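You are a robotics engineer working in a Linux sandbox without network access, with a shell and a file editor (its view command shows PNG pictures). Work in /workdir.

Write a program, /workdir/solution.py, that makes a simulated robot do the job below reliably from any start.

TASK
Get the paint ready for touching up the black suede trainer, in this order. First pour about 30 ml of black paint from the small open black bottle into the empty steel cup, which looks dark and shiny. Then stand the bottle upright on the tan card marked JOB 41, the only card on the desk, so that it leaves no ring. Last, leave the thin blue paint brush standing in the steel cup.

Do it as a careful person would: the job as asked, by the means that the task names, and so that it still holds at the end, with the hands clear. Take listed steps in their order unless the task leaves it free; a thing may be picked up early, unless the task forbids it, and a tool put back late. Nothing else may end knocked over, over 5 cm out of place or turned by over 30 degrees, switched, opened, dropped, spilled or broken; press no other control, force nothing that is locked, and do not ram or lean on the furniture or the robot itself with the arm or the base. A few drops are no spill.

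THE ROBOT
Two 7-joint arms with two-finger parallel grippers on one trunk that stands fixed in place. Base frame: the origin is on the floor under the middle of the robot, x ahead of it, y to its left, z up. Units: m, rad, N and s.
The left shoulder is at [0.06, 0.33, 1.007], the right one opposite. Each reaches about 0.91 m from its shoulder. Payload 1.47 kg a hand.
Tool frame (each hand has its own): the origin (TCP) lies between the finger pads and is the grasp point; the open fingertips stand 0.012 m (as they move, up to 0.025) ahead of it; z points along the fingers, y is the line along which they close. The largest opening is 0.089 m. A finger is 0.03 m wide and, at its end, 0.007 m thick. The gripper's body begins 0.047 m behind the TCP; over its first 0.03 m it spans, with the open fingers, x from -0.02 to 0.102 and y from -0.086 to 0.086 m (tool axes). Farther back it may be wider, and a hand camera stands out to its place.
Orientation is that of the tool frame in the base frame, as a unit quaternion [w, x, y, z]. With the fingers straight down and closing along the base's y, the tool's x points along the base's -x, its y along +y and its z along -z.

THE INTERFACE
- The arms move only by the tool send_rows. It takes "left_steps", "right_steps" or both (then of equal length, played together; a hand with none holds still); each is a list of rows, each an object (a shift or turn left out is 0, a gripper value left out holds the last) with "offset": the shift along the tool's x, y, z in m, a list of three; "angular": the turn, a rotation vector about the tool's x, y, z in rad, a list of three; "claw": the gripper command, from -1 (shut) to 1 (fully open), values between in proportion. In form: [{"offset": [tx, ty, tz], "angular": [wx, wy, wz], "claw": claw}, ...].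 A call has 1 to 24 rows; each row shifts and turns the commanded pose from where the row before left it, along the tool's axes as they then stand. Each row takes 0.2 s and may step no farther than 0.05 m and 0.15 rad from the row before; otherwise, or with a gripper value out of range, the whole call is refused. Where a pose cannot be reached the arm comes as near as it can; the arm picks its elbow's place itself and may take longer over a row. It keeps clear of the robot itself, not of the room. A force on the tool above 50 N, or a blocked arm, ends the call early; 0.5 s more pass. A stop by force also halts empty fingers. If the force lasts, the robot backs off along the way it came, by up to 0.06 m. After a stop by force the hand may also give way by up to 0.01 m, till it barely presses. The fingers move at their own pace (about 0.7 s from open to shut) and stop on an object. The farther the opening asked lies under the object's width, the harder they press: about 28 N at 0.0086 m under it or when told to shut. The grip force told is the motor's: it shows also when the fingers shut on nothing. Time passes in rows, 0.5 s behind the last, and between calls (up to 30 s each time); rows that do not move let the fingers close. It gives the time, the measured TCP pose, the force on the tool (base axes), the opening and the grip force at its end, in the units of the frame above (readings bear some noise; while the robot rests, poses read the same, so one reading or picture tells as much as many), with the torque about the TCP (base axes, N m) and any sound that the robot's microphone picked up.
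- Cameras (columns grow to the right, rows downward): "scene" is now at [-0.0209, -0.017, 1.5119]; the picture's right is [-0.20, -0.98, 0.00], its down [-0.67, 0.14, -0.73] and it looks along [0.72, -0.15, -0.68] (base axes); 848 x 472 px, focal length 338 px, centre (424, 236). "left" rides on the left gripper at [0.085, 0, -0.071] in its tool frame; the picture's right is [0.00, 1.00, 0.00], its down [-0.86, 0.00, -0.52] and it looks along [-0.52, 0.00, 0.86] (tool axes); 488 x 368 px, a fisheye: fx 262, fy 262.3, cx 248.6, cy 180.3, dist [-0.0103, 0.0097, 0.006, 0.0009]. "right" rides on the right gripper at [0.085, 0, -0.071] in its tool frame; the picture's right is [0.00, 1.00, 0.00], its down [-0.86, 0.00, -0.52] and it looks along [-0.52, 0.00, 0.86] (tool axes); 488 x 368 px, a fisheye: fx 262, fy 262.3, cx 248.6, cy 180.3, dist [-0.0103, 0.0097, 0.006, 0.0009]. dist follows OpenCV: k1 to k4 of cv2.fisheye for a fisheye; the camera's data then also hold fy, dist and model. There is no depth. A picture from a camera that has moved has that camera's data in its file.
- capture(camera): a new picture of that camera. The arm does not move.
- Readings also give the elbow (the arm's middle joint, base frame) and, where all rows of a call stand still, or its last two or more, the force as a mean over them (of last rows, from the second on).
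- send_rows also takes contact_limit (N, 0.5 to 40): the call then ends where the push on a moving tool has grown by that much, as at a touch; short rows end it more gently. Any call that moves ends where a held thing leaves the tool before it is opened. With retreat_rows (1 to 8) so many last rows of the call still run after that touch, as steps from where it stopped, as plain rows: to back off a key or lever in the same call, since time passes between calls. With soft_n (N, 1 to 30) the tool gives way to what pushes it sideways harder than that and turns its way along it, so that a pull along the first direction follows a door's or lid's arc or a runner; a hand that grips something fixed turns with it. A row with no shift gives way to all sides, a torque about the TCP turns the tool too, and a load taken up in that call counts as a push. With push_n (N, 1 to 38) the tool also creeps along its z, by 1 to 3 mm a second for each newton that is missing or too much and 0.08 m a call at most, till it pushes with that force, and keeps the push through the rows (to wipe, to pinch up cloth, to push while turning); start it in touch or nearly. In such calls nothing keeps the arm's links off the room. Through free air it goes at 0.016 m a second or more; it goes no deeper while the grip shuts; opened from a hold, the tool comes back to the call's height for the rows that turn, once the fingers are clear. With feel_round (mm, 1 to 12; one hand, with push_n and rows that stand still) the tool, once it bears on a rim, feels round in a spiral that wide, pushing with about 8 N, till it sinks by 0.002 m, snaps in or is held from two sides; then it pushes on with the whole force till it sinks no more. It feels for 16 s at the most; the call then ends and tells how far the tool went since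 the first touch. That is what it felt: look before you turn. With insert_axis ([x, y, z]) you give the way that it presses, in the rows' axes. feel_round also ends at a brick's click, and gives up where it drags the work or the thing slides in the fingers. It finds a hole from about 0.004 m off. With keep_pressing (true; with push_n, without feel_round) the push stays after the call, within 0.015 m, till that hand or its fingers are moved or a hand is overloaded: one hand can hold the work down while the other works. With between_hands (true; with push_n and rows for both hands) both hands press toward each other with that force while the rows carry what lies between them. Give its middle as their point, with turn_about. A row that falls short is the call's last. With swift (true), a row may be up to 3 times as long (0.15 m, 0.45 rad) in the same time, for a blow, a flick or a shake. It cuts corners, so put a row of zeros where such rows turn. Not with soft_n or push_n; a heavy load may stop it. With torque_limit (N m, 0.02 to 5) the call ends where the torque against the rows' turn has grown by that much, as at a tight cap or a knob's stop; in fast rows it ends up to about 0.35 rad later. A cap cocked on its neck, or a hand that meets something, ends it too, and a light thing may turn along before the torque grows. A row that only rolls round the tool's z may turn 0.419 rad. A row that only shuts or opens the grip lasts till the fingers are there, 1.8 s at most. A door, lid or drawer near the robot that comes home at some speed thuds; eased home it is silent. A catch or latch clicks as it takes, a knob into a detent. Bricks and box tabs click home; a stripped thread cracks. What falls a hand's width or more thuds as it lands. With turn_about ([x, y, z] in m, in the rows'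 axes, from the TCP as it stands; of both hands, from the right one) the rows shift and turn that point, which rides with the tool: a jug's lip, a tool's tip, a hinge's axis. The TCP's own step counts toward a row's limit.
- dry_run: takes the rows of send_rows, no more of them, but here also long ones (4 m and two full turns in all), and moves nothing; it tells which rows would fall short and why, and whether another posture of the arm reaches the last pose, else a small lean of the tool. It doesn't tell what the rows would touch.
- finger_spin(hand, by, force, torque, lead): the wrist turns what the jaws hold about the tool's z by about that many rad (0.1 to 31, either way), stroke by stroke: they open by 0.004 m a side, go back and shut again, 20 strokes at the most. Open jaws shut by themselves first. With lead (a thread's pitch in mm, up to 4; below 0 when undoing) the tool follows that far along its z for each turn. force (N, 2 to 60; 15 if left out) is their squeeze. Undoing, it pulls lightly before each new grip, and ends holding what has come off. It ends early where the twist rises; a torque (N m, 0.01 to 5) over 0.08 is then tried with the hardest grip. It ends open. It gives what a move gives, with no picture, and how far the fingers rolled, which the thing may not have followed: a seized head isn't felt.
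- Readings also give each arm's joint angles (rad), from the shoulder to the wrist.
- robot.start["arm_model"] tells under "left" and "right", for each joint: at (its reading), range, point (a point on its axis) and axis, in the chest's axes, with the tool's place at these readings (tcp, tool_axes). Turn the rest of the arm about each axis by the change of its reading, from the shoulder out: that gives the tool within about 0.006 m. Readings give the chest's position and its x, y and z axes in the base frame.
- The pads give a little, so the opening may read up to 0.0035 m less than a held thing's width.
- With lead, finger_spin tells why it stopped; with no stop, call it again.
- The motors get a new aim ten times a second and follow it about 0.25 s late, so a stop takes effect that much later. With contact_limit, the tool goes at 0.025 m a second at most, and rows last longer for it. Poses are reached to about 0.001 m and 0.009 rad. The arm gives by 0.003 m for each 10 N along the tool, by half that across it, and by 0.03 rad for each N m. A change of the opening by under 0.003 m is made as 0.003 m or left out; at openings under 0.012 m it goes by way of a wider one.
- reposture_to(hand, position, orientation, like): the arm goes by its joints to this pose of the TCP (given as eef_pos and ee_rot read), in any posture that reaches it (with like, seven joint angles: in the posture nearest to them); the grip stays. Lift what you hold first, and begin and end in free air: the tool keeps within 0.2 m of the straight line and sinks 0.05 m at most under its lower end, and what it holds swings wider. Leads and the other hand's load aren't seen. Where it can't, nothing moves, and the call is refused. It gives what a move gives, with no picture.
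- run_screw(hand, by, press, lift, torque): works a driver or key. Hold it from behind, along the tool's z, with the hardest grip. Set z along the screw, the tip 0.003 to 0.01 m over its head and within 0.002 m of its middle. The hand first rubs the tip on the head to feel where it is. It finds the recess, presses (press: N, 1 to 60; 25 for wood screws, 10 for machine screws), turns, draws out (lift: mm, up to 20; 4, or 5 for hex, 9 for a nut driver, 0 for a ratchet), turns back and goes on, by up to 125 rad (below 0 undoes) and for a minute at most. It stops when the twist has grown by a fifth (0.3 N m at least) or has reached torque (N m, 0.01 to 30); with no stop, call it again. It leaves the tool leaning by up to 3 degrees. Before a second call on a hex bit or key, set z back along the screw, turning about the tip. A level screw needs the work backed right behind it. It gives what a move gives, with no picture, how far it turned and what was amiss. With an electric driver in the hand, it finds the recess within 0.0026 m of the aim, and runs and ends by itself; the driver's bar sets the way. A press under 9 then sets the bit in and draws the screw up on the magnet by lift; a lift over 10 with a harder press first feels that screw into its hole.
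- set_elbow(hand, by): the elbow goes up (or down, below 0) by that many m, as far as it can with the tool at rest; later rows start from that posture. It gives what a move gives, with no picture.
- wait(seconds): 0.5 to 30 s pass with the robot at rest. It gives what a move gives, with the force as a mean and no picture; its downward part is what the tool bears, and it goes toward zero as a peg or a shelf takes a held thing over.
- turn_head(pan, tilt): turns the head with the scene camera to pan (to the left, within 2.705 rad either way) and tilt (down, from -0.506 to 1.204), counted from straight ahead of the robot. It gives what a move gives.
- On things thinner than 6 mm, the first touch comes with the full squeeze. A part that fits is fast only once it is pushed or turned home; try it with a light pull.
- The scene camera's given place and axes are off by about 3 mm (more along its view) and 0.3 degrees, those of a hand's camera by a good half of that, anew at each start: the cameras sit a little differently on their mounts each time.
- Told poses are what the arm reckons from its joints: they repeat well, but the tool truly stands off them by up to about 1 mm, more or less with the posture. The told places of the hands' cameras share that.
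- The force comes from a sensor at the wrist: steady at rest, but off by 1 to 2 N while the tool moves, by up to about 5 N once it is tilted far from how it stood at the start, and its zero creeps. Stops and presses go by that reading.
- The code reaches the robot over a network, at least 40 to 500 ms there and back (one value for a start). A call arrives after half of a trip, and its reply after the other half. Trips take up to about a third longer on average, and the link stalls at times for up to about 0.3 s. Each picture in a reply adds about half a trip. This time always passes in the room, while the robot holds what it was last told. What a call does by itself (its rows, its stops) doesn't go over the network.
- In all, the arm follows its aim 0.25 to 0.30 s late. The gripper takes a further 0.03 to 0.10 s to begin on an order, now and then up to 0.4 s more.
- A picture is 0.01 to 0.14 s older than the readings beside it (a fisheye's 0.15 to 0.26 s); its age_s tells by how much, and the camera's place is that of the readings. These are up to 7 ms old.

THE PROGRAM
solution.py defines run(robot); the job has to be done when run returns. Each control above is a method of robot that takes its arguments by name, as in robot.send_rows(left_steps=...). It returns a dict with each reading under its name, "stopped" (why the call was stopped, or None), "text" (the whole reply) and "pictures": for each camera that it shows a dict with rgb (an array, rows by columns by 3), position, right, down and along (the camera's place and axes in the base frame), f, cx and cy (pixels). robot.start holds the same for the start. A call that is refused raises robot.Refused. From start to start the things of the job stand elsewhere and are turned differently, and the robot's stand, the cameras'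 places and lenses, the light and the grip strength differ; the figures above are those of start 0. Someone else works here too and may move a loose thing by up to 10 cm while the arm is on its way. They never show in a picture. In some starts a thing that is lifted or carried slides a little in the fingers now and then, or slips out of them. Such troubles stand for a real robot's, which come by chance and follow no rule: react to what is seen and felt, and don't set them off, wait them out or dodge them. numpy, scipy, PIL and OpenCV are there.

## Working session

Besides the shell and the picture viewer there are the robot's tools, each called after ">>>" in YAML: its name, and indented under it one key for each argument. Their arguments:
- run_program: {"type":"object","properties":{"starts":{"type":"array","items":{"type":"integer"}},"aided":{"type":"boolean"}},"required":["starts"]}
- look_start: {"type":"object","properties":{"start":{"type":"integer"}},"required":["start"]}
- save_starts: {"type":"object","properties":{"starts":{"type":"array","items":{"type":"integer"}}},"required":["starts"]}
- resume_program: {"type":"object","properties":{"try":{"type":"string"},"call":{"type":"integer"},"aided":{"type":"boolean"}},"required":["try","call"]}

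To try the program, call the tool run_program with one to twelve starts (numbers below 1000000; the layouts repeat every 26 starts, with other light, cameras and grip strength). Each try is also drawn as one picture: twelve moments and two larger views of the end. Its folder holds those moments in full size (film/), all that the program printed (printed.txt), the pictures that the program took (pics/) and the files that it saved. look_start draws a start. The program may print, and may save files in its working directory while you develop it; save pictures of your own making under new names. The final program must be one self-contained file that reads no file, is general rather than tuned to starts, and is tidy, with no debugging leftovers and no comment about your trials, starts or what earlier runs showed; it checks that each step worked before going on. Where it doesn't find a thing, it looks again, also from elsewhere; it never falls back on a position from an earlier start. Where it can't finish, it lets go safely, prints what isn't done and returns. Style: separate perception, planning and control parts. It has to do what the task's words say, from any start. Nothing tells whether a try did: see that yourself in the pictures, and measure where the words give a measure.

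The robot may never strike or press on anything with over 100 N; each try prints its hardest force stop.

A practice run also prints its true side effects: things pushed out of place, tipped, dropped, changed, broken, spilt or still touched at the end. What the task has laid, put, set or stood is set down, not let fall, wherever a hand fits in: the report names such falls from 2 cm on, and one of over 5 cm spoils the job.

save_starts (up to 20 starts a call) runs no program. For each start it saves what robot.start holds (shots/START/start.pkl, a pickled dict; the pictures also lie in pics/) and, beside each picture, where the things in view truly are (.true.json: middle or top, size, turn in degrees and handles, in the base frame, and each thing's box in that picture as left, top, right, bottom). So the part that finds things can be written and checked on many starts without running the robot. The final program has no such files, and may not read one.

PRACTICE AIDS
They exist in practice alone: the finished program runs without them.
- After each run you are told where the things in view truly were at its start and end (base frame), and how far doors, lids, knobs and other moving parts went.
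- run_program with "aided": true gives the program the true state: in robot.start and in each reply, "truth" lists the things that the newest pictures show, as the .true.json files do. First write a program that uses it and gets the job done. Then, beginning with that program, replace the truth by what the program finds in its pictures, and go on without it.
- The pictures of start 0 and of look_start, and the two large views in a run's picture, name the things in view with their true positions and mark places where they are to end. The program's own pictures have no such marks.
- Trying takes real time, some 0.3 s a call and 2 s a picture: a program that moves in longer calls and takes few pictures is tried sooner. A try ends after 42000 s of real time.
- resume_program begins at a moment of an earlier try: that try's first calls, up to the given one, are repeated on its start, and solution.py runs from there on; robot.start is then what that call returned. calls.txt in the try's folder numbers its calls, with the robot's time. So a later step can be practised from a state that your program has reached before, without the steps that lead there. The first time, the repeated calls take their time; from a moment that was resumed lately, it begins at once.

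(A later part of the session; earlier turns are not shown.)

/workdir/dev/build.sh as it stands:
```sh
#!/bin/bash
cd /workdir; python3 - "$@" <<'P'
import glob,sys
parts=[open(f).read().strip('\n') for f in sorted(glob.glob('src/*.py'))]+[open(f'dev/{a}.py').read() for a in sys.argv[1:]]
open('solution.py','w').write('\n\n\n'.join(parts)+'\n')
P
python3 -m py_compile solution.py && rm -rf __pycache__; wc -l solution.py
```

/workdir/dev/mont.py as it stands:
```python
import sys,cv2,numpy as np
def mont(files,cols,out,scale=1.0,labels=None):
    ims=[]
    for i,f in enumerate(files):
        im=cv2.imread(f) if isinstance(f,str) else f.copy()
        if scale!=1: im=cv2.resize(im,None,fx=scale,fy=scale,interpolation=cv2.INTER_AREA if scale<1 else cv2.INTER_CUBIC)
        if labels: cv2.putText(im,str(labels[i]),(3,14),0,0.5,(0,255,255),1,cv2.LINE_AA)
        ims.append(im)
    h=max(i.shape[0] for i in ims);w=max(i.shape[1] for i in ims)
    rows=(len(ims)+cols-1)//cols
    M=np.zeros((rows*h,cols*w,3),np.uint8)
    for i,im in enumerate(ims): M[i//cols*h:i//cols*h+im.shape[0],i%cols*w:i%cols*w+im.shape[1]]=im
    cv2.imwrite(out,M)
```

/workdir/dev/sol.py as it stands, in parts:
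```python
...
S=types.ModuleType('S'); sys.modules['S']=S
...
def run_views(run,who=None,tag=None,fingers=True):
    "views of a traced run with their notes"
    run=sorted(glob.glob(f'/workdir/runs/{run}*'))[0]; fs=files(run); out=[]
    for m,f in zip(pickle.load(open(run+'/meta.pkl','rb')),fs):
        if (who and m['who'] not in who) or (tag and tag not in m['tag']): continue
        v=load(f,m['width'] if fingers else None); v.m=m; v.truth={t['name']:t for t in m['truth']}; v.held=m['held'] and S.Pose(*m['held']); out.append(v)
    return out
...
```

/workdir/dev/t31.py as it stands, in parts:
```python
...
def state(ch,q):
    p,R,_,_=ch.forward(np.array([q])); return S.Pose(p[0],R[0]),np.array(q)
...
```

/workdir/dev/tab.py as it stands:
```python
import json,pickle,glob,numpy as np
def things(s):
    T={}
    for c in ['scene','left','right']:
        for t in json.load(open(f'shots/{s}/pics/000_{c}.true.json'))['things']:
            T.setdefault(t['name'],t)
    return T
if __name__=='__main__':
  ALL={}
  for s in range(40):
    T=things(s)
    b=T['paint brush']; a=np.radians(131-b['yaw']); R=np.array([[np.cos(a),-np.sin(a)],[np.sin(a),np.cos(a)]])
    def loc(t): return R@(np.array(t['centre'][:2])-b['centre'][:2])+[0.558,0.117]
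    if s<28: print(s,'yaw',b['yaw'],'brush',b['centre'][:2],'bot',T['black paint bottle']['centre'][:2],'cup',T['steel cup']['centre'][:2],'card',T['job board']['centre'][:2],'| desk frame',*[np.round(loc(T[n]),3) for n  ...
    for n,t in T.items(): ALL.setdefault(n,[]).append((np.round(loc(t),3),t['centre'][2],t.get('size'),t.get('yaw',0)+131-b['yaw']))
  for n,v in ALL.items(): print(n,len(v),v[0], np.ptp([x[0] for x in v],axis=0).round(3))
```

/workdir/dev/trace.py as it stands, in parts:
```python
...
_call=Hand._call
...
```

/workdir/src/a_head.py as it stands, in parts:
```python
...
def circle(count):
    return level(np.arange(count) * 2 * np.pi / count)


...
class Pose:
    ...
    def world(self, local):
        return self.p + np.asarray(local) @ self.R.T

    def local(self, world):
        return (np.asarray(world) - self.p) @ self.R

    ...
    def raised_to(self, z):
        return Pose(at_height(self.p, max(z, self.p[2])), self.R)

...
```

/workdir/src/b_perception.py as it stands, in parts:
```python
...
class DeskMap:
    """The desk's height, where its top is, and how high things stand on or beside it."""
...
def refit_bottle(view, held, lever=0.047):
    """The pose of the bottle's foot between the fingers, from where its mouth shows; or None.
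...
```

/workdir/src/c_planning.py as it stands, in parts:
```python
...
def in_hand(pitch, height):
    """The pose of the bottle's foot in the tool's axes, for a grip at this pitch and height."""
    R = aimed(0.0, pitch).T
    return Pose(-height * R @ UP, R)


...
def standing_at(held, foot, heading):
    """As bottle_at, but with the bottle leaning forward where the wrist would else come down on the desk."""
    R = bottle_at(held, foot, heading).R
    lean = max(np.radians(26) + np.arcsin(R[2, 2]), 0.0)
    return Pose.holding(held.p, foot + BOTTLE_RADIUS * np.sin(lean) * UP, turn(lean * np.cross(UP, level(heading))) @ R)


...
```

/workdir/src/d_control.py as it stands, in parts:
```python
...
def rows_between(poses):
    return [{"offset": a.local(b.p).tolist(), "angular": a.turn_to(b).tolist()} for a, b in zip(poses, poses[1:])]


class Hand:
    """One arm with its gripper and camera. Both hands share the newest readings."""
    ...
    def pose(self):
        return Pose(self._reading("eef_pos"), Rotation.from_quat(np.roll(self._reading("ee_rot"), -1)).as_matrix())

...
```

```bash
cd /workdir && cat > dev/t32.py <<'P'
import sys; sys.path.insert(0,'dev')
from sol import *
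ims=[]
for run in sys.argv[1:]:
    vs=run_views(run,who=['survey'])[:18]; D=S.DeskMap(vs); T={}
    for v in vs: T.update(v.truth)
    print(run,D.z)
    a=np.clip(D.height/0.12,0,1)**0.6; im=cv2.applyColorMap((a*255).astype(np.uint8),cv2.COLORMAP_TURBO); im[~D.seen&(D.height==0)]=40
    k=4; im=cv2.resize(im,None,fx=k,fy=k,interpolation=cv2.INTER_NEAREST)
    for n,t in T.items():
        if n in('job board','key remote','black paint bottle','steel cup'):
            c=np.array(t['centre'][:2]); y=np.radians(t['yaw']); R=np.array([[np.cos(y),-np.sin(y)],[np.sin(y),np.cos(y)]])
            P=c+(np.array([[1,1],[1,-1],[-1,-1],[-1,1]])*np.array(t['size'][:2])/2)@R.T if n in('job board','key remote') else c+t['size'][0]/2*S.circle(16)[:,:2]
            cv2.polylines(im,[((P-D.LOW)/D.CELL*k)[:,::-1].astype(np.int32)],True,(255,255,255))
    ims.append(im[70*k:190*k,55*k:265*k][::-1,::-1])
cv2.imwrite('dev/m.png',np.vstack(ims))
P
python3 dev/t32.py 016_start3 016_start6; grep " r " runs/016_start3/log.txt | sed -n 12,60p | cut -c1-150
```

```text
016_start3 0.6980421469410643
016_start6 0.6960290166972324
110.0 r send_rows p[ 0.379  -0.4497  1.0976] w0.0888 F[0.08, 0.14, -0.07] q[ 0.11 -0.97 -0.36  2.56 -0.36  1.01  0.14] 
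151.2 r send_rows p[ 0.379  -0.4497  1.0976] w0.0700 F[0.22, 0.0, 0.0] q[ 0.11 -0.97 -0.36  2.56 -0.36  1.01  0.14] 
154.1 r send_rows p[ 0.4933 -0.2623  0.9776] w0.0700 F[0.3, -0.1, 0.0] q[-0.43 -0.55  0.64  2.73 -0.7   0.21  1.27] 
156.8 r send_rows p[ 0.4927 -0.2628  0.8278] w0.0700 F[0.4, -0.1, -0.1] q[-1.35 -0.95  1.6   2.77 -0.73 -0.44  1.74] 
158.6 r send_rows p[ 0.4938 -0.2622  0.8187] w0.0700 F[0.2, -0.1, -0.1] q[-1.38 -0.98  1.64  2.76 -0.7  -0.47  1.75] 
162.9 r send_rows p[ 0.4925 -0.2613  0.7336] w0.0700 F[0.4, -0.1, -0.1] q[-1.51 -1.29  1.96  2.69 -0.45 -0.64  1.86] 
164.9 r send_rows p[ 0.4928 -0.2608  0.734 ] w0.0473 F[0.48, -0.17, 0.12] q[-1.5  -1.28  1.96  2.69 -0.45 -0.62  1.86] 
168.6 r send_rows p[ 0.4935 -0.2609  0.7482] w0.0473 F[0.3, 0.0, -1.1] q[-1.5  -1.25  1.9   2.7  -0.51 -0.64  1.86] 
172.9 r send_rows p[ 0.4928 -0.2616  0.8983] w0.0473 F[0.4, -0.5, -1.0] q[-1.01 -0.64  1.19  2.76 -0.87 -0.12  1.6 ] 
176.2 r send_rows p[ 0.5781 -0.2932  0.8981] w0.0473 F[0.0, -0.2, -1.1] q[-1.57 -0.6   1.56  2.52 -0.85 -0.24  1.5 ] 
179.8 r send_rows p[ 0.6191 -0.336   0.8579] w0.0473 F[0.3, 0.0, -1.3] q[-2.18 -0.88  1.83  2.34 -0.9  -0.87  1.3 ] 
182.5 r send_rows p[ 0.6191 -0.3358  0.7913] w0.0473 F[0.0, 0.1, -1.0] q[-2.26 -1.06  1.99  2.33 -0.66 -0.96  1.22] 
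184.7 r wait p[ 0.6191 -0.3358  0.7914] w0.0473 F[0.03, 0.07, -0.94] q[-2.26 -1.06  1.99  2.33 -0.66 -0.96  1.22] 
187.5 r send_rows p[ 0.6187 -0.3352  0.8582] w0.0473 F[0.0, 0.0, -1.1] q[-2.17 -0.87  1.83  2.34 -0.9  -0.87  1.29] 
190.9 r send_rows p[ 0.6805 -0.3657  0.8497] w0.0473 F[0.3, 0.1, -1.0] q[-2.6  -1.03  1.94  1.68 -1.44 -1.01  1.28] 
193.8 r send_rows p[ 0.6781 -0.3747  0.8468] w0.0473 F[0.3, -0.2, -0.9] q[-2.43 -1.16  1.75  1.57 -1.71 -0.9   1.52] 
196.3 r send_rows p[ 0.6772 -0.377   0.8408] w0.0473 F[0.5, -0.4, -1.0] q[-2.38 -1.29  1.66  1.46 -1.84 -0.91  1.66] 
200.0 r send_rows p[ 0.6769 -0.3781  0.8404] w0.0473 F[0.6, -0.3, -1.0] q[-2.37 -1.44  1.56  1.32 -1.96 -0.97  1.83] 
203.7 r send_rows p[ 0.677  -0.3777  0.8363] w0.0473 F[0.6, -0.4, -0.8] q[-2.37 -1.59  1.45  1.16 -2.07 -1.03  1.98] 
208.3 r wait p[ 0.677  -0.3776  0.8363] w0.0473 F[0.6, -0.38, -0.74] q[-2.37 -1.59  1.45  1.17 -2.07 -1.03  1.98] 
210.8 r send_rows p[ 0.6763 -0.3779  0.8406] w0.0473 F[0.6, -0.4, -0.7] q[-2.36 -1.42  1.56  1.36 -1.92 -0.96  1.79] 
212.8 r wait p[ 0.6764 -0.3779  0.8406] w0.0473 F[0.56, -0.4, -0.78] q[-2.36 -1.42  1.56  1.36 -1.92 -0.96  1.79] 
215.7 r send_rows p[ 0.6785 -0.3748  0.8457] w0.0473 F[0.2, -0.3, -0.9] q[-2.44 -1.18  1.74  1.55 -1.72 -0.92  1.54] 
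218.6 r send_rows p[ 0.6798 -0.3657  0.85  ] w0.0473 F[0.0, -0.2, -0.8] q[-2.59 -1.03  1.93  1.7  -1.42 -1.02  1.26] 
221.6 r send_rows p[ 0.6188 -0.334   0.8582] w0.0473 F[0.1, -0.1, -0.9] q[-2.18 -0.84  1.85  2.35 -0.89 -0.84  1.26] 
224.2 r send_rows p[ 0.6194 -0.3339  0.7912] w0.0473 F[0.0, -0.4, -0.7] q[-2.27 -1.03  2.01  2.33 -0.66 -0.95  1.19] 
226.4 r wait p[ 0.6196 -0.3335  0.7917] w0.0473 F[0.07, -0.13, -0.87] q[-2.27 -1.03  2.01  2.33 -0.66 -0.95  1.2 ] 
229.3 r send_rows p[ 0.6188 -0.3341  0.858 ] w0.0473 F[0.0, -0.1, -1.1] q[-2.18 -0.84  1.85  2.35 -0.89 -0.85  1.26] 
232.8 r send_rows p[ 0.6804 -0.3656  0.8501] w0.0468 F[-0.1, -0.2, -1.2] q[-2.61 -1.    1.96  1.69 -1.45 -0.99  1.27] 
235.6 r send_rows p[ 0.6788 -0.3753  0.8463] w0.0468 F[0.2, -0.4, -0.9] q[-2.44 -1.16  1.76  1.54 -1.75 -0.9   1.54] 
239.2 r send_rows p[ 0.676  -0.3788  0.8397] w0.0468 F[0.6, -0.8, -0.7] q[-2.36 -1.5   1.52  1.25 -2.04 -0.99  1.91] 
244.2 r send_rows p[ 0.6783 -0.3752  0.83  ] w0.0468 F[1.0, -0.6, -0.6] q[-2.44 -1.71  1.34  0.93 -2.18 -1.13  2.13] 
248.9 r wait p[ 0.6783 -0.3752  0.83  ] w0.0468 F[0.97, -0.64, -0.6] q[-2.44 -1.71  1.34  0.93 -2.18 -1.13  2.13] 
251.4 r send_rows p[ 0.6772 -0.3783  0.8387] w0.0468 F[0.5, -0.3, -0.6] q[-2.37 -1.54  1.49  1.18 -2.09 -1.02  1.97] 
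253.5 r wait p[ 0.6772 -0.3779  0.8385] w0.0468 F[0.72, -0.53, -0.67] q[-2.37 -1.54  1.49  1.18 -2.09 -1.02  1.97] 
257.1 r send_rows p[ 0.6779 -0.3742  0.8462] w0.0468 F[0.2, 0.0, -0.5] q[-2.44 -1.14  1.77  1.55 -1.75 -0.89  1.55] 
260.0 r send_rows p[ 0.6805 -0.3664  0.8495] w0.0468 F[0.1, 0.1, -0.7] q[-2.61 -1.    1.97  1.68 -1.45 -0.99  1.27] 
263.0 r send_rows p[ 0.6198 -0.3345  0.8579] w0.0468 F[0.2, -0.2, -0.3] q[-2.2  -0.8   1.88  2.35 -0.89 -0.8   1.23] 
265.7 r send_rows p[ 0.6198 -0.3342  0.7909] w0.0468 F[0.0, -0.1, -0.6] q[-2.28 -1.    2.03  2.33 -0.66 -0.93  1.16] 
267.9 r wait p[ 0.6197 -0.3344  0.7911] w0.0468 F[-0.02, -0.16, -0.63] q[-2.28 -1.    2.03  2.33 -0.66 -0.93  1.16] 
270.7 r send_rows p[ 0.6188 -0.3347  0.8583] w0.0465 F[0.0, -0.1, -0.7] q[-2.2  -0.8   1.88  2.35 -0.9  -0.82  1.23] 
273.7 r send_rows p[ 0.6891 -0.3666  0.8495] w0.0465 F[0.1, -0.1, -0.6] q[-2.42 -0.96  1.94  1.98 -1.09 -0.76  1.11] 
276.5 r send_rows p[ 0.6892 -0.3767  0.8492] w0.0465 F[0.1, -0.2, -0.8] q[-2.19 -1.1   1.78  2.03 -1.06 -0.55  1.01] 
280.9 r send_rows p[ 0.6893 -0.378   0.8422] w0.0465 F[0.9, -0.4, -0.7] q[-1.93 -1.43  1.74  2.04 -1.03 -0.1   0.89] 
284.5 r send_rows p[ 0.6896 -0.3761  0.8446] w0.0465 F[1.2, -0.6, -0.8] q[-1.89 -1.49  1.76  2.01 -1.07  0.05  0.87] 
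289.1 r wait p[ 0.6896 -0.3762  0.8447] w0.0465 F[1.1, -0.63, -0.79] q[-1.89 -1.49  1.76  2.01 -1.07  0.05  0.87] 
291.6 r send_rows p[ 0.6891 -0.3789  0.8416] w0.0465 F[0.9, -0.6, -0.5] q[-1.94 -1.41  1.73  2.04 -1.03 -0.14  0.92] 
293.7 r wait p[ 0.6892 -0.3789  0.8413] w0.0465 F[0.97, -0.57, -0.59] q[-1.94 -1.41  1.73  2.04 -1.03 -0.14  0.92] 
297.6 r send_rows p[ 0.689  -0.3765  0.8486] w0.0459 F[0.2, -0.5, -0.9] q[-2.18 -1.11  1.77  2.03 -1.06 -0.56  1.02] 
```

View /workdir/dev/m.png

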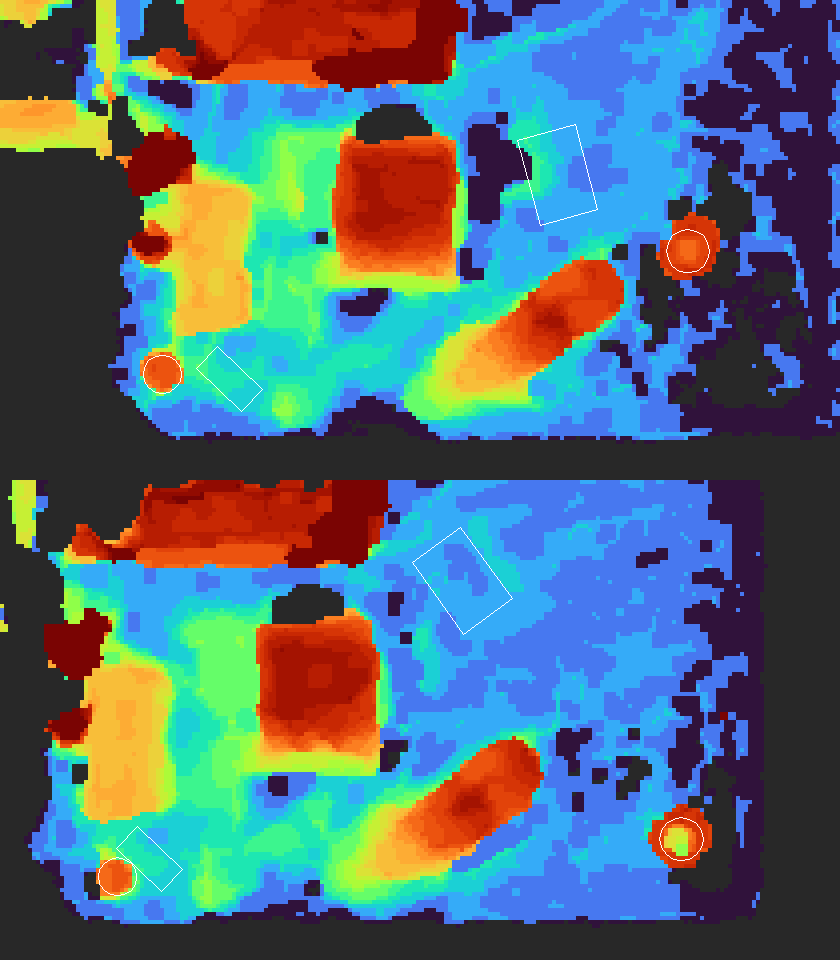

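```bash
cd /workdir && cat dev/base.py | head -40; grep -n "" runs/016_start3/calls.txt | sed -n 44,62p | cut -c1-160; grep -n "" runs/016_start3/calls.txt | sed -n 138,150p | cut -c1-160
```

```text
import numpy as np, pickle, cv2
from scipy.spatial.transform import Rotation as Rot
def qR(q): return Rot.from_quat([q[1],q[2],q[3],q[0]]).as_matrix()
def Rq(R):
    x,y,z,w=Rot.from_matrix(R).as_quat(); return [float(w),float(x),float(y),float(z)]
def unit(v): v=np.asarray(v,float); return v/np.linalg.norm(v)
def frame(z,xh):
    z=unit(z); x=unit(np.asarray(xh,float)-z*np.dot(xh,z)); return np.c_[x,np.cross(z,x),z]
def hp(head,pitch,up=True):
    "tool pointing along heading, pitched down; camera on the upper/far side"
    h=np.array([np.cos(head),np.sin(head),0]); z=h*np.cos(pitch)+np.array([0,0,-np.sin(pitch)]); x=h*np.sin(pitch)+np.array([0,0,np.cos(pitch)])
    return frame(z,x if up else -x)
class B:
    def __init__(s,robot): s.r=robot; s.last=robot.start
    def pose(s,h): return np.array(s.last[h+'_eef_pos']),qR(s.last[h+'_ee_rot'])
    def call(s,name,**k):
        r=getattr(s.r,name)(**k); s.last={**s.last,**r}
        if r.get('stopped'): print('STOP',name,r['stopped'])
        return r
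    def move(s,h,p,R=None,step=0.04,ang=0.12,claw=None,**k):
        p0,R0=s.pose(h); R=R0 if R is None else R; p=np.asarray(p,float)
        rv=Rot.from_matrix(R0.T@R).as_rotvec()
        n=int(max(1,np.ceil(np.linalg.norm(p-p0)/step),np.ceil(np.linalg.norm(rv)/ang)))
        rows=[]
        for i in range(n):
            Ri=R0@Rot.from_rotvec(rv*i/n).as_matrix()
            row={'offset':(Ri.T@(p-p0)/n).tolist(),'angular':(rv/n).tolist()}
            if claw is not None: row['claw']=claw
            rows.append(row)
        for i in range(0,n,24): r=s.call('send_rows',**{h+'_steps':rows[i:i+24]},**k)
        p1,R1=s.pose(h)
        print('move',h,p.round(3),'err',(p1-p).round(4),round(Rot.from_matrix(R1.T@R).magnitude(),4),'t',r['time_s'],'q',r[h+'_joint angles'])
        return r
44:44 87.6 s send_rows
45:45 87.7 s capture
46:46 89.4 s send_rows
47:47 93.7 s send_rows
48:48 93.9 s capture
49:49 95.8 s send_rows
50:50 95.9 s capture
51:51 99.5 s send_rows
52:52 103.8 s send_rows
53:53 108.5 s send_rows
54:54 110.0 s send_rows
55:55 111.1 s dry_run
56:56 115.2 s send_rows
57:57 119.4 s send_rows
58:58 119.5 s capture
59:59 119.8 s dry_run
60:60 122.7 s send_rows
61:61 126.7 s send_rows
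62:62 128.8 s send_rows
138:138 303.1 s send_rows
139:139 305.8 s send_rows
140:140 307.9 s wait
141:141 308.0 s capture
142:142 310.8 s send_rows
143:143 311.0 s dry_run
144:144 313.7 s send_rows
145:145 313.8 s capture
146:146 314.1 s capture
147:147 317.4 s send_rows
148:148 318.9 s send_rows
149:149 319.1 s dry_run
150:150 321.1 s send_rows
```

```bash
cd /workdir && cat > dev/drytest.py <<'P'
def run(robot):
    print([k for k in robot.start if k!='text'])
    h=Hand(robot,'left',dict(robot.start)) if 'arm_model' in robot.start else None
    if h is None:
        h=Hand.__new__(Hand); h.robot,h.name,h.readings,h.load_width=robot,'left',dict(robot.start),None
    held=in_hand(np.radians(46.8),.036); spot=np.array([.4925,-.2625,.698])
    def test():
        for hd in (-110,-89,-68,-47,-26,-5):
            down=standing_at(held,spot,np.radians(hd))
            print(hd,robot.dry_run(left_steps=rows_between([h.pose,down.raised_to(.898),down]))[:330].replace('\n',' | '))
    print(h.state[1]); test()
    r=h._call('set_elbow',hand='left',by=0.3); print(r['text'][:900]); print(h.state[1],h.pose.p); test()
P
dev/build.sh drytest
```

```text
1615 solution.py
```

>>> resume_program:
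  try: "016_start3"
  call: 52

```text
start 3: the program crashed; ended at 104 s after 1 calls; force stops 0; side effects: black paint is still touched; picture: runs/017_start3/film.png
truly, at the start (base frame, m): black paint bottle middle [0.532, 0.322, 0.737], turned -175.0 degrees; steel cup middle [0.686, -0.335, 0.746], turned -175.0 degrees; job board middle [0.781, -0.172, 0.701], turned -75.0 degrees; paint brush middle [0.558, 0.067, 0.712], turned 131.0 degrees; black paint cap middle [0.49, 0.165, 0.709], turned 15.0 degrees; phone middle [0.554, 0.085, 0.704], turned 1.0 degrees; padlock key middle [0.582, 0.149, 0.713], turned to -0.0 degrees (shut 0.0, open 90.0); motorbike key middle [0.51, 0.193, 0.705], turned 170.0 degrees; suede trainer middle [0.569, -0.125, 0.756], turned 125.0 degrees; empty sachet middle [0.615, 0.086, 0.701], its own corners [[0.6, 0.063, 0.7], [0.63, 0.064, 0.7], [0.629, 0.109, 0.7], [0.599, 0.108, 0.7]], 100% lying open; brass key middle [0.565, 0.209, 0.706], turned to -0.0 degrees (shut -100.0, open 100.0); key remote middle [0.526, 0.238, 0.707], turned 46.0 degrees; padlock middle [0.632, 0.147, 0.711], turned -3.0 degrees; sauce cap middle [0.697, 0.336, 0.902], turned -78.0 degrees; key bunch middle [0.569, 0.225, 0.703], turned 0.0 degrees; drawer key middle [0.568, 0.222, 0.701], turned to 0.0 degrees (shut -100.0, open 100.0)
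truly, at the end (base frame, m): black paint bottle middle [0.533, 0.321, 0.902], turned -175.0 degrees; steel cup middle [0.686, -0.335, 0.746], turned -175.0 degrees; job board middle [0.781, -0.172, 0.701], turned -75.0 degrees; paint brush middle [0.558, 0.067, 0.712], turned 131.0 degrees; sauce cap middle [0.697, 0.336, 0.902], turned -78.0 degrees; stud box lid middle [0.595, 0.26, 0.728], turned 1.0 degrees; sauce bottle middle [0.697, 0.336, 0.804], turned -78.0 degrees; key remote middle [0.526, 0.238, 0.707], turned 46.0 degrees; key bunch middle [0.569, 0.225, 0.703], turned 0.0 degrees; drawer key middle [0.568, 0.222, 0.701], turned to 0.0 degrees (shut -100.0, open 100.0); brass key middle [0.565, 0.209, 0.706], turned to -0.0 degrees (shut -100.0, open 100.0); stud box middle [0.671, 0.261, 0.728], turned 1.0 degrees; motorbike key middle [0.51, 0.193, 0.705], turned 170.0 degrees; black paint cap middle [0.49, 0.165, 0.709], turned 15.0 degrees; padlock key middle [0.582, 0.149, 0.713], turned to -0.0 degrees (shut 0.0, open 90.0); flask cap middle [0.802, 0.331, 0.881], turned -78.0 degrees
truly, parts that move: padlock key turns from 0 (shut) to 90 (open) degrees: -0 at the start, -0 to -0 on the way, -0 at the end; brass key turns from -100 (shut) to 100 (open) degrees: -0 at the start, -0 to -0 on the way, -0 at the end; drawer key turns from -100 (shut) to 100 (open) degrees: 0 at the start, 0 to 0 on the way, 0 at the end; padlock shackle turns from 0 (shut) to -180 (open) degrees: -183.6 at the start, -183.6 to -183.6 on the way, -183.6 at the end; ticket button slides from 0 (shut) to 2 (open) mm: -0 at the start, -0 to -0 on the way, -0 at the end
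['stopped', 'time_s', 'left_eef_pos', 'left_ee_rot', 'left_wrist_force', 'left_ft_torque', 'left_gripper_width', 'left_grasp_force', 'left_joint angles', 'left_elbow', 'right_eef_pos', 'right_ee_rot', 'right_wrist_force', 'right_ft_torque', 'right_gripper_width', 'right_grasp_force', 'right_joint angles', 'right_elbow', "left joints allow a turn about the tool's z of", 'chest position', 'chest axes', 'head pan, tilt', 'pictures', 'arm_model']
[ 1.408 -0.81  -1.593  2.423 -0.171  0.494 -1.21 ]
Traceback (most recent call last):
  File "solution.py", line 1613, in run
    print(h.state[1]); test()
                       ~~~~^^
  File "solution.py", line 1612, in test
    print(hd,robot.dry_run(left_steps=rows_between([h.pose,down.raised_to(.898),down]))[:330].replace('\n',' | '))
             ~~~~~~~~~~~~~~~~~~~~~~~~~~~~~~~~~~~~~~~~~~~~~~~~~~~~~~~~~~~~~~~~~~~~~~~~~~^^^^^^
KeyError: slice(None, 330, None)
```

```bash
cd /workdir && sed -i "s/down\]))\[:330\]/down]))['text'][:330]/" dev/drytest.py && sed -i "s/    print(\[k for k in robot.start if k!='text'\])/    print(robot.dry_run(left_steps=[{'offset':[0,0,-0.01]}]))/" dev/drytest.py && dev/build.sh drytest
```

```text
1615 solution.py
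```

>>> resume_program:
  try: "016_start3"
  call: 52

```text
start 3: the program ran to its end; ended at 107 s after 14 calls; force stops 0; side effects: black paint is still touched; picture: runs/018_start3/film.png
truly, at the start (base frame, m): black paint bottle middle [0.532, 0.322, 0.737], turned -175.0 degrees; steel cup middle [0.686, -0.335, 0.746], turned -175.0 degrees; job board middle [0.781, -0.172, 0.701], turned -75.0 degrees; paint brush middle [0.558, 0.067, 0.712], turned 131.0 degrees; black paint cap middle [0.49, 0.165, 0.709], turned 15.0 degrees; phone middle [0.554, 0.085, 0.704], turned 1.0 degrees; padlock key middle [0.582, 0.149, 0.713], turned to -0.0 degrees (shut 0.0, open 90.0); motorbike key middle [0.51, 0.193, 0.705], turned 170.0 degrees; suede trainer middle [0.569, -0.125, 0.756], turned 125.0 degrees; empty sachet middle [0.615, 0.086, 0.701], its own corners [[0.6, 0.063, 0.7], [0.63, 0.064, 0.7], [0.629, 0.109, 0.7], [0.599, 0.108, 0.7]], 100% lying open; brass key middle [0.565, 0.209, 0.706], turned to -0.0 degrees (shut -100.0, open 100.0); key remote middle [0.526, 0.238, 0.707], turned 46.0 degrees; padlock middle [0.632, 0.147, 0.711], turned -3.0 degrees; sauce cap middle [0.697, 0.336, 0.902], turned -78.0 degrees; key bunch middle [0.569, 0.225, 0.703], turned 0.0 degrees; drawer key middle [0.568, 0.222, 0.701], turned to 0.0 degrees (shut -100.0, open 100.0)
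truly, at the end (base frame, m): black paint bottle middle [0.533, 0.321, 0.901], turned -175.0 degrees; steel cup middle [0.686, -0.335, 0.746], turned -175.0 degrees; job board middle [0.781, -0.172, 0.701], turned -75.0 degrees; paint brush middle [0.558, 0.067, 0.712], turned 131.0 degrees; sauce cap middle [0.697, 0.336, 0.902], turned -78.0 degrees; stud box lid middle [0.595, 0.26, 0.728], turned 1.0 degrees; lock button middle [0.539, 0.25, 0.714], slid to -0.0 (shut 0.0, open 0.001); sauce bottle middle [0.697, 0.336, 0.804], turned -78.0 degrees; unlock button middle [0.532, 0.242, 0.714], slid to -0.0 (shut 0.0, open 0.001); find button middle [0.524, 0.234, 0.714], slid to -0.0 (shut 0.0, open 0.001); key remote middle [0.526, 0.238, 0.707], turned 46.0 degrees; key bunch middle [0.569, 0.225, 0.703], turned 0.0 degrees; drawer key middle [0.568, 0.222, 0.701], turned to 0.0 degrees (shut -100.0, open 100.0); brass key middle [0.565, 0.209, 0.706], turned to -0.0 degrees (shut -100.0, open 100.0); star stud middle [0.65, 0.277, 0.707], turned 92.0 degrees; stud box middle [0.671, 0.261, 0.728], turned 1.0 degrees
truly, parts that move: padlock key turns from 0 (shut) to 90 (open) degrees: -0 at the start, -0 to -0 on the way, -0 at the end; brass key turns from -100 (shut) to 100 (open) degrees: -0 at the start, -0 to -0 on the way, -0 at the end; drawer key turns from -100 (shut) to 100 (open) degrees: 0 at the start, 0 to 0 on the way, 0 at the end; lock button slides from 0 (shut) to 1 (open) mm: -0 at the start, -0 to -0 on the way, -0 at the end; unlock button slides from 0 (shut) to 1 (open) mm: -0 at the start, -0 to -0 on the way, -0 at the end; find button slides from 0 (shut) to 1 (open) mm: -0 at the start, -0 to -0 on the way, -0 at the end
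{'stopped': None, 'text': 'every row is in reach', 'every row is in reach': '', 'pictures': {}}
[ 1.408 -0.81  -1.593  2.423 -0.171  0.494 -1.21 ]
-110 left hand would fall short: row 1, 2 (row 1: joint 1 at its end (1 is at the shoulder); short by 0.034 m and 0.052 rad; another posture of the arm reaches the last pose)
-89 left hand would fall short: row 1, 2 (row 1: joint 1 at its end (1 is at the shoulder); short by 0.012 m and 0.017 rad; another posture of the arm reaches the last pose)
-68 every row is in reach
-47 every row is in reach
-26 every row is in reach
-5 every row is in reach
time_s: 106.5
left_eef_pos: [0.5335, 0.3202, 0.8984]
left_ee_rot: [0.189, 0.801, -0.474, 0.312]
left_wrist_force: [-0.2, 0.0, -0.7]
left_ft_torque: [0.0, -0.03, 0.01]
left_gripper_width: 0.0476
left_grasp_force: 27.9
left_joint angles: [1.599, -0.154, -1.799, 2.354, 0.906, 0.749, -1.972]
left_elbow: [0.113, 0.3849, 1.2949]
left hand out of reach, approached as far as the arm can: row 1
right_eef_pos: [0.379, -0.4497, 1.0976]
right_ee_rot: [0.024, 0.96, -0.096, 0.26]
right_wrist_force: [0.1, 0.0, -0.1]
right_ft_torque: [-0.01, 0.02, 0.0]
right_gripper_width: 0.0888
right_grasp_force: 0.0
right_joint angles: [0.113, -0.974, -0.358, 2.555, -0.361, 1.007, 0.138]
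right_elbow: [-0.151, -0.3731, 1.212]
chest position: [-0.0, -0.0001, 1.007]
chest axes: [[1.0, 0.0, 0.0], [0.0, 1.0, 0.0001], [0.0, -0.0001, 1.0]]
head pan, tilt: [-0.072, 0.707]
[ 1.599 -0.154 -1.799  2.354  0.906  0.749 -1.972] [0.5335 0.3202 0.8984]
-110 left hand would fall short: row 1, 2 (row 1: joint 1 at its end (1 is at the shoulder); short by 0.034 m and 0.052 rad; another posture of the arm reaches the last pose)
-89 left hand would fall short: row 1, 2 (row 1: joint 1 at its end (1 is at the shoulder); short by 0.012 m and 0.017 rad; another posture of the arm reaches the last pose)
-68 every row is in reach
-47 every row is in reach
-26 every row is in reach
-5 every row is in reach
```

```bash
cd /workdir && cat dev/t15.py | head -30; cat > dev/t33.py <<'P'
import sys; sys.path.insert(0,'dev')
from t15 import *
def held_views(runs):
    for run in runs:
        for v in run_views(run,fingers=False):
            if v.held is None or 'black paint bottle' not in v.truth: continue
            if v.m['who'] in('look_around_load',): continue
            yield run,v
def true_swing(v,est):
    "in-hand pitch of the bottle that fits the true tilt, nearest to what centre and mouth say"
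    t=v.truth['black paint bottle']; c=v.tool.local(np.array(t['centre'])); m=est.world(0.074*S.UP)
    rough=np.degrees(np.arctan2(-(m-c)[2],(m-c)[0])); ps=np.arange(-10,70,0.5)
    ax=np.c_[np.cos(np.radians(ps)),0*ps,-np.sin(np.radians(ps))]; tl=np.degrees(np.arccos(np.clip((ax@v.tool.R.T)[:,2],-1,1)))
    return ps[np.argmin(((tl-t['tilt'])/0.7)**2+((ps-rough)/4)**2)],c
pitch=lambda h:np.degrees(np.arctan2(-h.R[2,2],h.R[0,2]))
if __name__=='__main__':
    ims=[];lab=[]
    for run,v in held_views(sys.argv[1:]):
        e=S.refit_bottle(v,v.held)
        if e is None: print(run,v.m['n'],'None'); continue
        tp,c=true_swing(v,e); print(run,v.m['n'],v.m['who'][:12],'mouth',(e.world(0.074*S.UP)*1000).round(1),'centre',(c*1000).round(0),'true pitch',tp,'est',round(pitch(e),1))
        if abs(tp-42)>3 or len(ims)<2:
            im=(255*(v.rgb[170:,130:370]/255)**0.5).astype(np.uint8)[...,::-1].copy(); ims.append(im); lab.append(f"{run[-4:]} {v.m['n']} {tp} {pitch(e):.0f}")
    mont(ims[::max(1,len(ims)//24+1)],6,'dev/m.png',1.0,lab[::max(1,len(ims)//24+1)])
P
python3 dev/t33.py 016_start3 016_start11 016_start2 011_start2 011_start11
```

```text
import sys; sys.path.insert(0,'/workdir/dev')
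from sol import *
from mont import mont
from tab import things
def rim(v,c0):
    c,r,s=S.fit_ring(v,S.CUP_RIM,c0); c,r,s=S.fit_ring(v,S.CUP_RIM,c)
    return c,r,s
def unroll(v,c,r0,r1,half=np.radians(110),step=0.0005):
    "inner wall unrolled: rows = depth below rim, columns = angle from the far side"
    far=S.heading_of(c-v.eye); d=np.arange(-0.005,0.1,step); a=far+np.linspace(half,-half,160)
    P=c+(r0+(r1-r0)*d/0.087)[:,None,None]*S.level(a)[None]-d[:,None,None]*S.UP
    im,cl=v.sample(v.rgb,P); return im,d
if __name__=='__main__':
    V=[(v,v.m['cup']+0.092*S.UP,v.m['tag']) for v in run_views('010_start2',fingers=False) if v.m['tag'] and v.m['tag'].split()[1] in('over','near','up6') and v.m['tag'][:2]!='68']
    V+=[(load(f'runs/006_start7/pics/{n}_right.png',None),S.at_height(things(7)['steel cup']['centre'],0.792),n) for n in('039','096','100')]
    ims=[];lab=[]
    for v,c0,t in V:
        c,r,s=rim(v,c0); print(t,c,round(r*1000,2),round(s,2))
        im,d=unroll(v,c,0.0255,0.0195); im=(255*(im/255)**0.6).astype(np.uint8)[...,::-1].copy()
        for k in range(10,210,20): im[k,:6]=(0,255,0)
        ims.append(im); lab.append(t)
    mont(ims,6,'dev/m.png',1.6,lab)
016_start3 24 check_grip mouth [ 28.   -0.2 -29.7] centre [ 0.  1. -3.] true pitch 47.0 est 47.3
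016_start3 29 view_into_cu mouth [ 28.5  -0.8 -28.1] centre [ 1. -1. -6.] true pitch 42.0 est 43.9
016_start3 30 tip_bottle mouth [ 28.9  -0.7 -28.4] centre [ 1. -2. -6.] true pitch 41.5 est 43.9
016_start3 31 view_into_cu mouth [ 28.6  -0.9 -28. ] centre [ 0. -2. -6.] true pitch 42.0 est 43.8
016_start3 32 tip_bottle mouth [ 28.6  -0.7 -28.7] centre [ 1. -1. -6.] true pitch 42.0 est 44.4
016_start3 33 view_into_cu mouth [ 28.4  -0.9 -28.2] centre [-0. -2. -5.] true pitch 42.5 est 44.2
016_start3 34 tip_bottle mouth [ 27.5  -0.8 -29. ] centre [ 1. -1. -6.] true pitch 41.5 est 45.6
016_start3 35 view_into_cu mouth [ 23.   -1.  -31.8] centre [-5. -1. -7.] true pitch 39.0 est 52.0
016_start3 37 check_grip mouth [ 12.5  -2.  -27.8] centre [-9. -1. -8.] true pitch 48.5 est 58.5
016_start3 39 check_grip mouth [ 18.7  -0.9 -34. ] centre [-8. -2. -8.] true pitch 48.0 est 55.8
016_start3 41 check_grip mouth [ 17.6  -0.7 -33. ] centre [-10.  -1.  -8.] true pitch 48.0 est 56.2
016_start3 43 check_grip mouth [ 17.4  -0.7 -33.1] centre [-9. -1. -7.] true pitch 48.5 est 56.4
016_start3 45 check_grip mouth [  7.9  -1.2 -26.8] centre [-10.  -1.  -8.] true pitch 50.5 est 62.0
016_start3 47 check_grip mouth [  7.7  -0.9 -26.4] centre [-10.  -2.  -8.] true pitch 50.0 est 61.6
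016_start11 24 check_grip mouth [ 24.2   1.4 -29.8] centre [-1. -0. -3.] true pitch 46.5 est 49.8
016_start11 29 view_into_cu mouth [ 28.6  -0.9 -25.1] centre [ 3.  0. -1.] true pitch 41.5 est 41.1
016_start11 30 tip_bottle mouth [ 28.5  -0.9 -24.6] centre [ 3.  1. -1.] true pitch 41.5 est 40.7
016_start11 31 view_into_cu mouth [ 29.6  -0.9 -24.8] centre [ 3.  1. -1.] true pitch 41.5 est 40.0
016_start11 32 tip_bottle mouth [ 21.7  -0.8 -26.4] centre [-3.  2. -0.] true pitch 46.0 est 47.5
016_start11 33 view_into_cu mouth [ 21.8  -0.8 -26.3] centre [-3.  0. -0.] true pitch 45.5 est 47.4
016_start11 34 tip_bottle mouth [ 15.8  -0.2 -29.7] centre [-9.  2.  2.] true pitch 53.0 est 55.3
016_start11 35 view_into_cu mouth [ 14.   -0.8 -27.2] centre [-9.  0.  3.] true pitch 53.0 est 54.4
016_start11 36 tip_bottle mouth [ 15.4   0.3 -29.2] centre [-10.   2.   3.] true pitch 53.0 est 54.9
016_start11 37 view_into_cu mouth [ 12.7  -1.4 -28.6] centre [-11.   1.   6.] true pitch 54.5 est 57.2
016_start11 38 tip_bottle mouth [ 11.1  -0.  -27.3] centre [-12.   2.   5.] true pitch 56.5 est 58.0
016_start11 39 view_into_cu mouth [ 12.4  -1.5 -28.3] centre [-11.   1.   6.] true pitch 56.0 est 57.3
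016_start11 40 tip_bottle mouth [ 12.4  -1.  -28.3] centre [-12.   2.   5.] true pitch 56.0 est 57.3
016_start11 41 view_into_cu mouth [ 12.8  -1.2 -28.6] centre [-11.   0.   5.] true pitch 56.0 est 57.1
016_start11 43 check_grip mouth [ -3.8  -1.  -24. ] centre [-17.   1.   8.] true pitch 65.5 est 71.7
016_start11 45 check_grip mouth [ -1.8  -0.9 -26.1] centre [-18.   2.   9.] true pitch 66.0 est 69.4
016_start11 46 stand_on_car mouth [ -0.9  -0.7 -26.8] centre [-18.   2.   7.] true pitch 65.5 est 68.5
016_start2 24 check_grip mouth [ 19.5  -0.6 -28.7] centre [-7. -0. -0.] true pitch 44.0 est 49.7
016_start2 29 view_into_cu mouth [ 27.2  -0.5 -27.4] centre [-0. -1. -5.] true pitch 42.0 est 44.6
016_start2 30 tip_bottle mouth [ 20.7  -0.2 -25.2] centre [-8. -0.  1.] true pitch 45.0 est 47.4
016_start2 31 view_into_cu mouth [ 22.1  -0.5 -25.7] centre [-6. -1. -1.] true pitch 39.0 est 47.1
016_start2 32 check_grip mouth [ 22.5  -0.5 -25.8] centre [-6. -1. -0.] true pitch 44.0 est 46.7
016_start2 37 view_into_cu mouth [ 24.9  -0.6 -29.2] centre [-2. -1. -5.] true pitch 43.5 est 46.4
016_start2 38 tip_bottle mouth [ 25.2  -0.4 -29.4] centre [-3. -1. -3.] true pitch 43.5 est 46.4
016_start2 39 view_into_cu mouth [ 19.8  -0.5 -32.8] centre [-9.  0. -4.] true pitch 49.5 est 53.9
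016_start2 40 tip_bottle mouth [ 17.1  -0.4 -32.1] centre [-10.  -1.  -3.] true pitch 50.0 est 55.5
016_start2 41 view_into_cu mouth [ 16.2  -0.8 -32.1] centre [-10.  -0.  -4.] true pitch 50.0 est 56.5
016_start2 42 tip_bottle mouth [ 16.9  -0.4 -32.2] centre [-10.  -2.  -3.] true pitch 49.0 est 55.6
016_start2 43 view_into_cu mouth [ 15.2  -1.4 -34.1] centre [-11.  -0.  -4.] true pitch 53.0 est 58.1
016_start2 45 check_grip mouth [ 11.   -0.7 -29.7] centre [-11.  -1.  -3.] true pitch 52.5 est 59.5
016_start2 46 stand_on_car mouth [ 11.5  -0.5 -30.7] centre [-11.  -1.  -3.] true pitch 52.0 est 59.4
011_start2 24 check_grip mouth [ 25.1  -0.7 -29.5] centre [-1.  0. -2.] true pitch 47.5 est 46.9
011_start2 28 views_around mouth [ 27.1  -0.6 -27.5] centre [-0. -1. -4.] true pitch 42.5 est 44.6
011_start2 29 check_grip mouth [ 27.5  -0.7 -27.7] centre [-0. -1. -4.] true pitch 42.5 est 44.4
011_start2 30 look_into_cu mouth [ 24.5  -0.4 -30.3] centre [-4. -1. -4.] true pitch 46.0 est 49.3
011_start2 31 lic mouth [ 22.7  -0.5 -29.7] centre [-3. -0. -4.] true pitch 46.0 est 50.0
011_start2 32 tip_bottle mouth [ 23.1  -0.5 -30. ] centre [-4. -1. -4.] true pitch 45.5 est 49.7
011_start2 33 wait mouth [ 22.6  -0.6 -30.6] centre [-5. -1. -2.] true pitch 46.0 est 50.8
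011_start2 34 look_into_cu mouth [ 25.7  -0.4 -30.5] centre [-4. -1. -4.] true pitch 46.0 est 47.7
011_start2 35 lic mouth [ 18.8  -0.4 -30.8] centre [-7. -1. -3.] true pitch 46.5 est 53.9
011_start2 36 tip_bottle mouth [ 18.6  -0.4 -34.9] centre [-12.  -1.  -1.] true pitch 52.5 est 57.2
011_start2 37 look_into_cu mouth [ 13.9  -0.5 -31.3] centre [-10.  -0.  -2.] true pitch 52.0 est 59.7
011_start2 38 lic mouth [ 17.3  -0.8 -32.4] centre [-11.  -1.  -2.] true pitch 44.0 est 55.7
011_start2 39 tip_bottle mouth [ 15.   -0.6 -31.5] centre [-12.  -1.  -1.] true pitch 52.5 est 57.6
011_start2 40 wait mouth [ 19.7  -0.3 -33.7] centre [-11.  -1.  -0.] true pitch 52.5 est 54.5
011_start2 41 look_into_cu mouth [ 15.3  -1.2 -31.9] centre [-11.  -1.  -2.] true pitch 52.5 est 57.6
011_start2 42 lic mouth [ 14.7  -0.7 -31.2] centre [-11.  -1.  -2.] true pitch 52.5 est 57.3
011_start2 43 tip_bottle mouth [ 14.9  -0.2 -31.6] centre [-12.  -1.  -1.] true pitch 52.0 est 57.6
011_start2 44 None
011_start2 45 look_into_cu mouth [ 15.7  -1.1 -31.7] centre [-11.  -0.  -2.] true pitch 53.0 est 56.6
011_start2 46 lic mouth [ 15.6  -1.2 -31.7] centre [-11.  -1.  -2.] true pitch 52.5 est 56.9
011_start2 47 views_around mouth [  5.8  -0.5 -29.4] centre [-14.  -1.  -0.] true pitch 57.5 est 65.1
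011_start2 48 check_grip mouth [ 12.1  -0.9 -34.8] centre [-14.  -2.  -1.] true pitch 53.5 est 62.6
011_start2 49 stand_on_car mouth [  6.1  -0.8 -29.5] centre [-14.  -2.  -1.] true pitch 57.5 est 64.7
011_start11 24 check_grip mouth [ 23.5   1.8 -29. ] centre [-0. -0. -4.] true pitch 47.0 est 48.4
011_start11 28 views_around mouth [ 28.7  -1.  -26. ] centre [ 3. -0. -2.] true pitch 42.0 est 40.8
011_start11 29 check_grip mouth [ 28.7  -1.  -26. ] centre [ 3.  1. -2.] true pitch 42.0 est 40.8
011_start11 30 look_into_cu mouth [ 28.7  -0.9 -26. ] centre [ 3.  1. -2.] true pitch 41.5 est 40.8
011_start11 31 lic mouth [ 28.7  -0.9 -26. ] centre [ 3.  1. -2.] true pitch 42.0 est 40.8
011_start11 32 tip_bottle mouth [ 29.1  -0.9 -27. ] centre [ 3.  1. -3.] true pitch 41.5 est 41.4
011_start11 33 wait mouth [ 29.8  -0.4 -30. ] centre [ 3.  1. -3.] true pitch 42.5 est 43.4
011_start11 34 look_into_cu mouth [ 29.1  -0.9 -26.3] centre [ 3.  1. -1.] true pitch 41.5 est 40.8
011_start11 35 lic mouth [ 28.6  -0.9 -26.1] centre [ 3.  0. -1.] true pitch 41.5 est 41.0
011_start11 36 tip_bottle mouth [ 28.7  -0.9 -26. ] centre [ 3.  2. -2.] true pitch 42.0 est 40.8
011_start11 37 wait mouth [ 31.6  -0.5 -27.2] centre [ 3.  2. -2.] true pitch 38.5 est 39.7
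011_start11 38 look_into_cu mouth [ 31.8  -1.2 -24. ] centre [ 3. -0. -1.] true pitch 38.5 est 36.8
011_start11 39 lic mouth [ 31.4  -1.  -23.7] centre [ 4. -0. -1.] true pitch 38.5 est 36.6
011_start11 40 tip_bottle mouth [ 31.   -0.9 -23.4] centre [ 4.  2. -2.] true pitch 39.0 est 36.6
011_start11 41 wait mouth [ 31.2  -0.6 -26.5] centre [ 3.  2. -2.] true pitch 39.0 est 39.2
011_start11 42 look_into_cu mouth [ 31.8  -1.  -24. ] centre [ 4.  0. -1.] true pitch 38.5 est 36.6
011_start11 43 lic mouth [ 31.4  -1.  -23.7] centre [ 4.  0. -1.] true pitch 38.5 est 36.6
011_start11 44 tip_bottle mouth [ 31.   -0.8 -23.4] centre [ 3.  2. -2.] true pitch 38.5 est 36.6
011_start11 45 wait mouth [ 31.5  -0.3 -26.8] centre [ 3.  2. -2.] true pitch 38.0 est 39.5
011_start11 46 look_into_cu mouth [ 31.8  -1.  -24. ] centre [ 4.  0. -1.] true pitch 38.5 est 36.6
011_start11 47 lic mouth [ 31.   -1.  -23.4] centre [ 4.  0. -1.] true pitch 38.0 est 36.6
011_start11 48 tip_bottle mouth [ 31.   -0.9 -23.4] centre [ 4.  2. -1.] true pitch 38.0 est 36.6
011_start11 49 wait mouth [ 34.5  -0.5 -23. ] centre [ 5.  2. -1.] true pitch 34.0 est 33.8
011_start11 50 look_into_cu mouth [ 34.7  -1.2 -20.3] centre [5. 0. 1.] true pitch 34.0 est 30.9
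011_start11 51 lic mouth [ 34.8  -1.  -20.3] centre [ 5. -0.  1.] true pitch 33.5 est 30.9
011_start11 52 views_around mouth [ 34.2  -1.  -20.2] centre [5. 1. 0.] true pitch 34.5 est 31.1
011_start11 53 check_grip mouth [ 34.1  -1.2 -20.4] centre [5. 1. 0.] true pitch 34.5 est 31.4
011_start11 54 stand_on_car mouth [ 34.6  -1.  -20.5] centre [5. 0. 1.] true pitch 34.0 est 31.1
```

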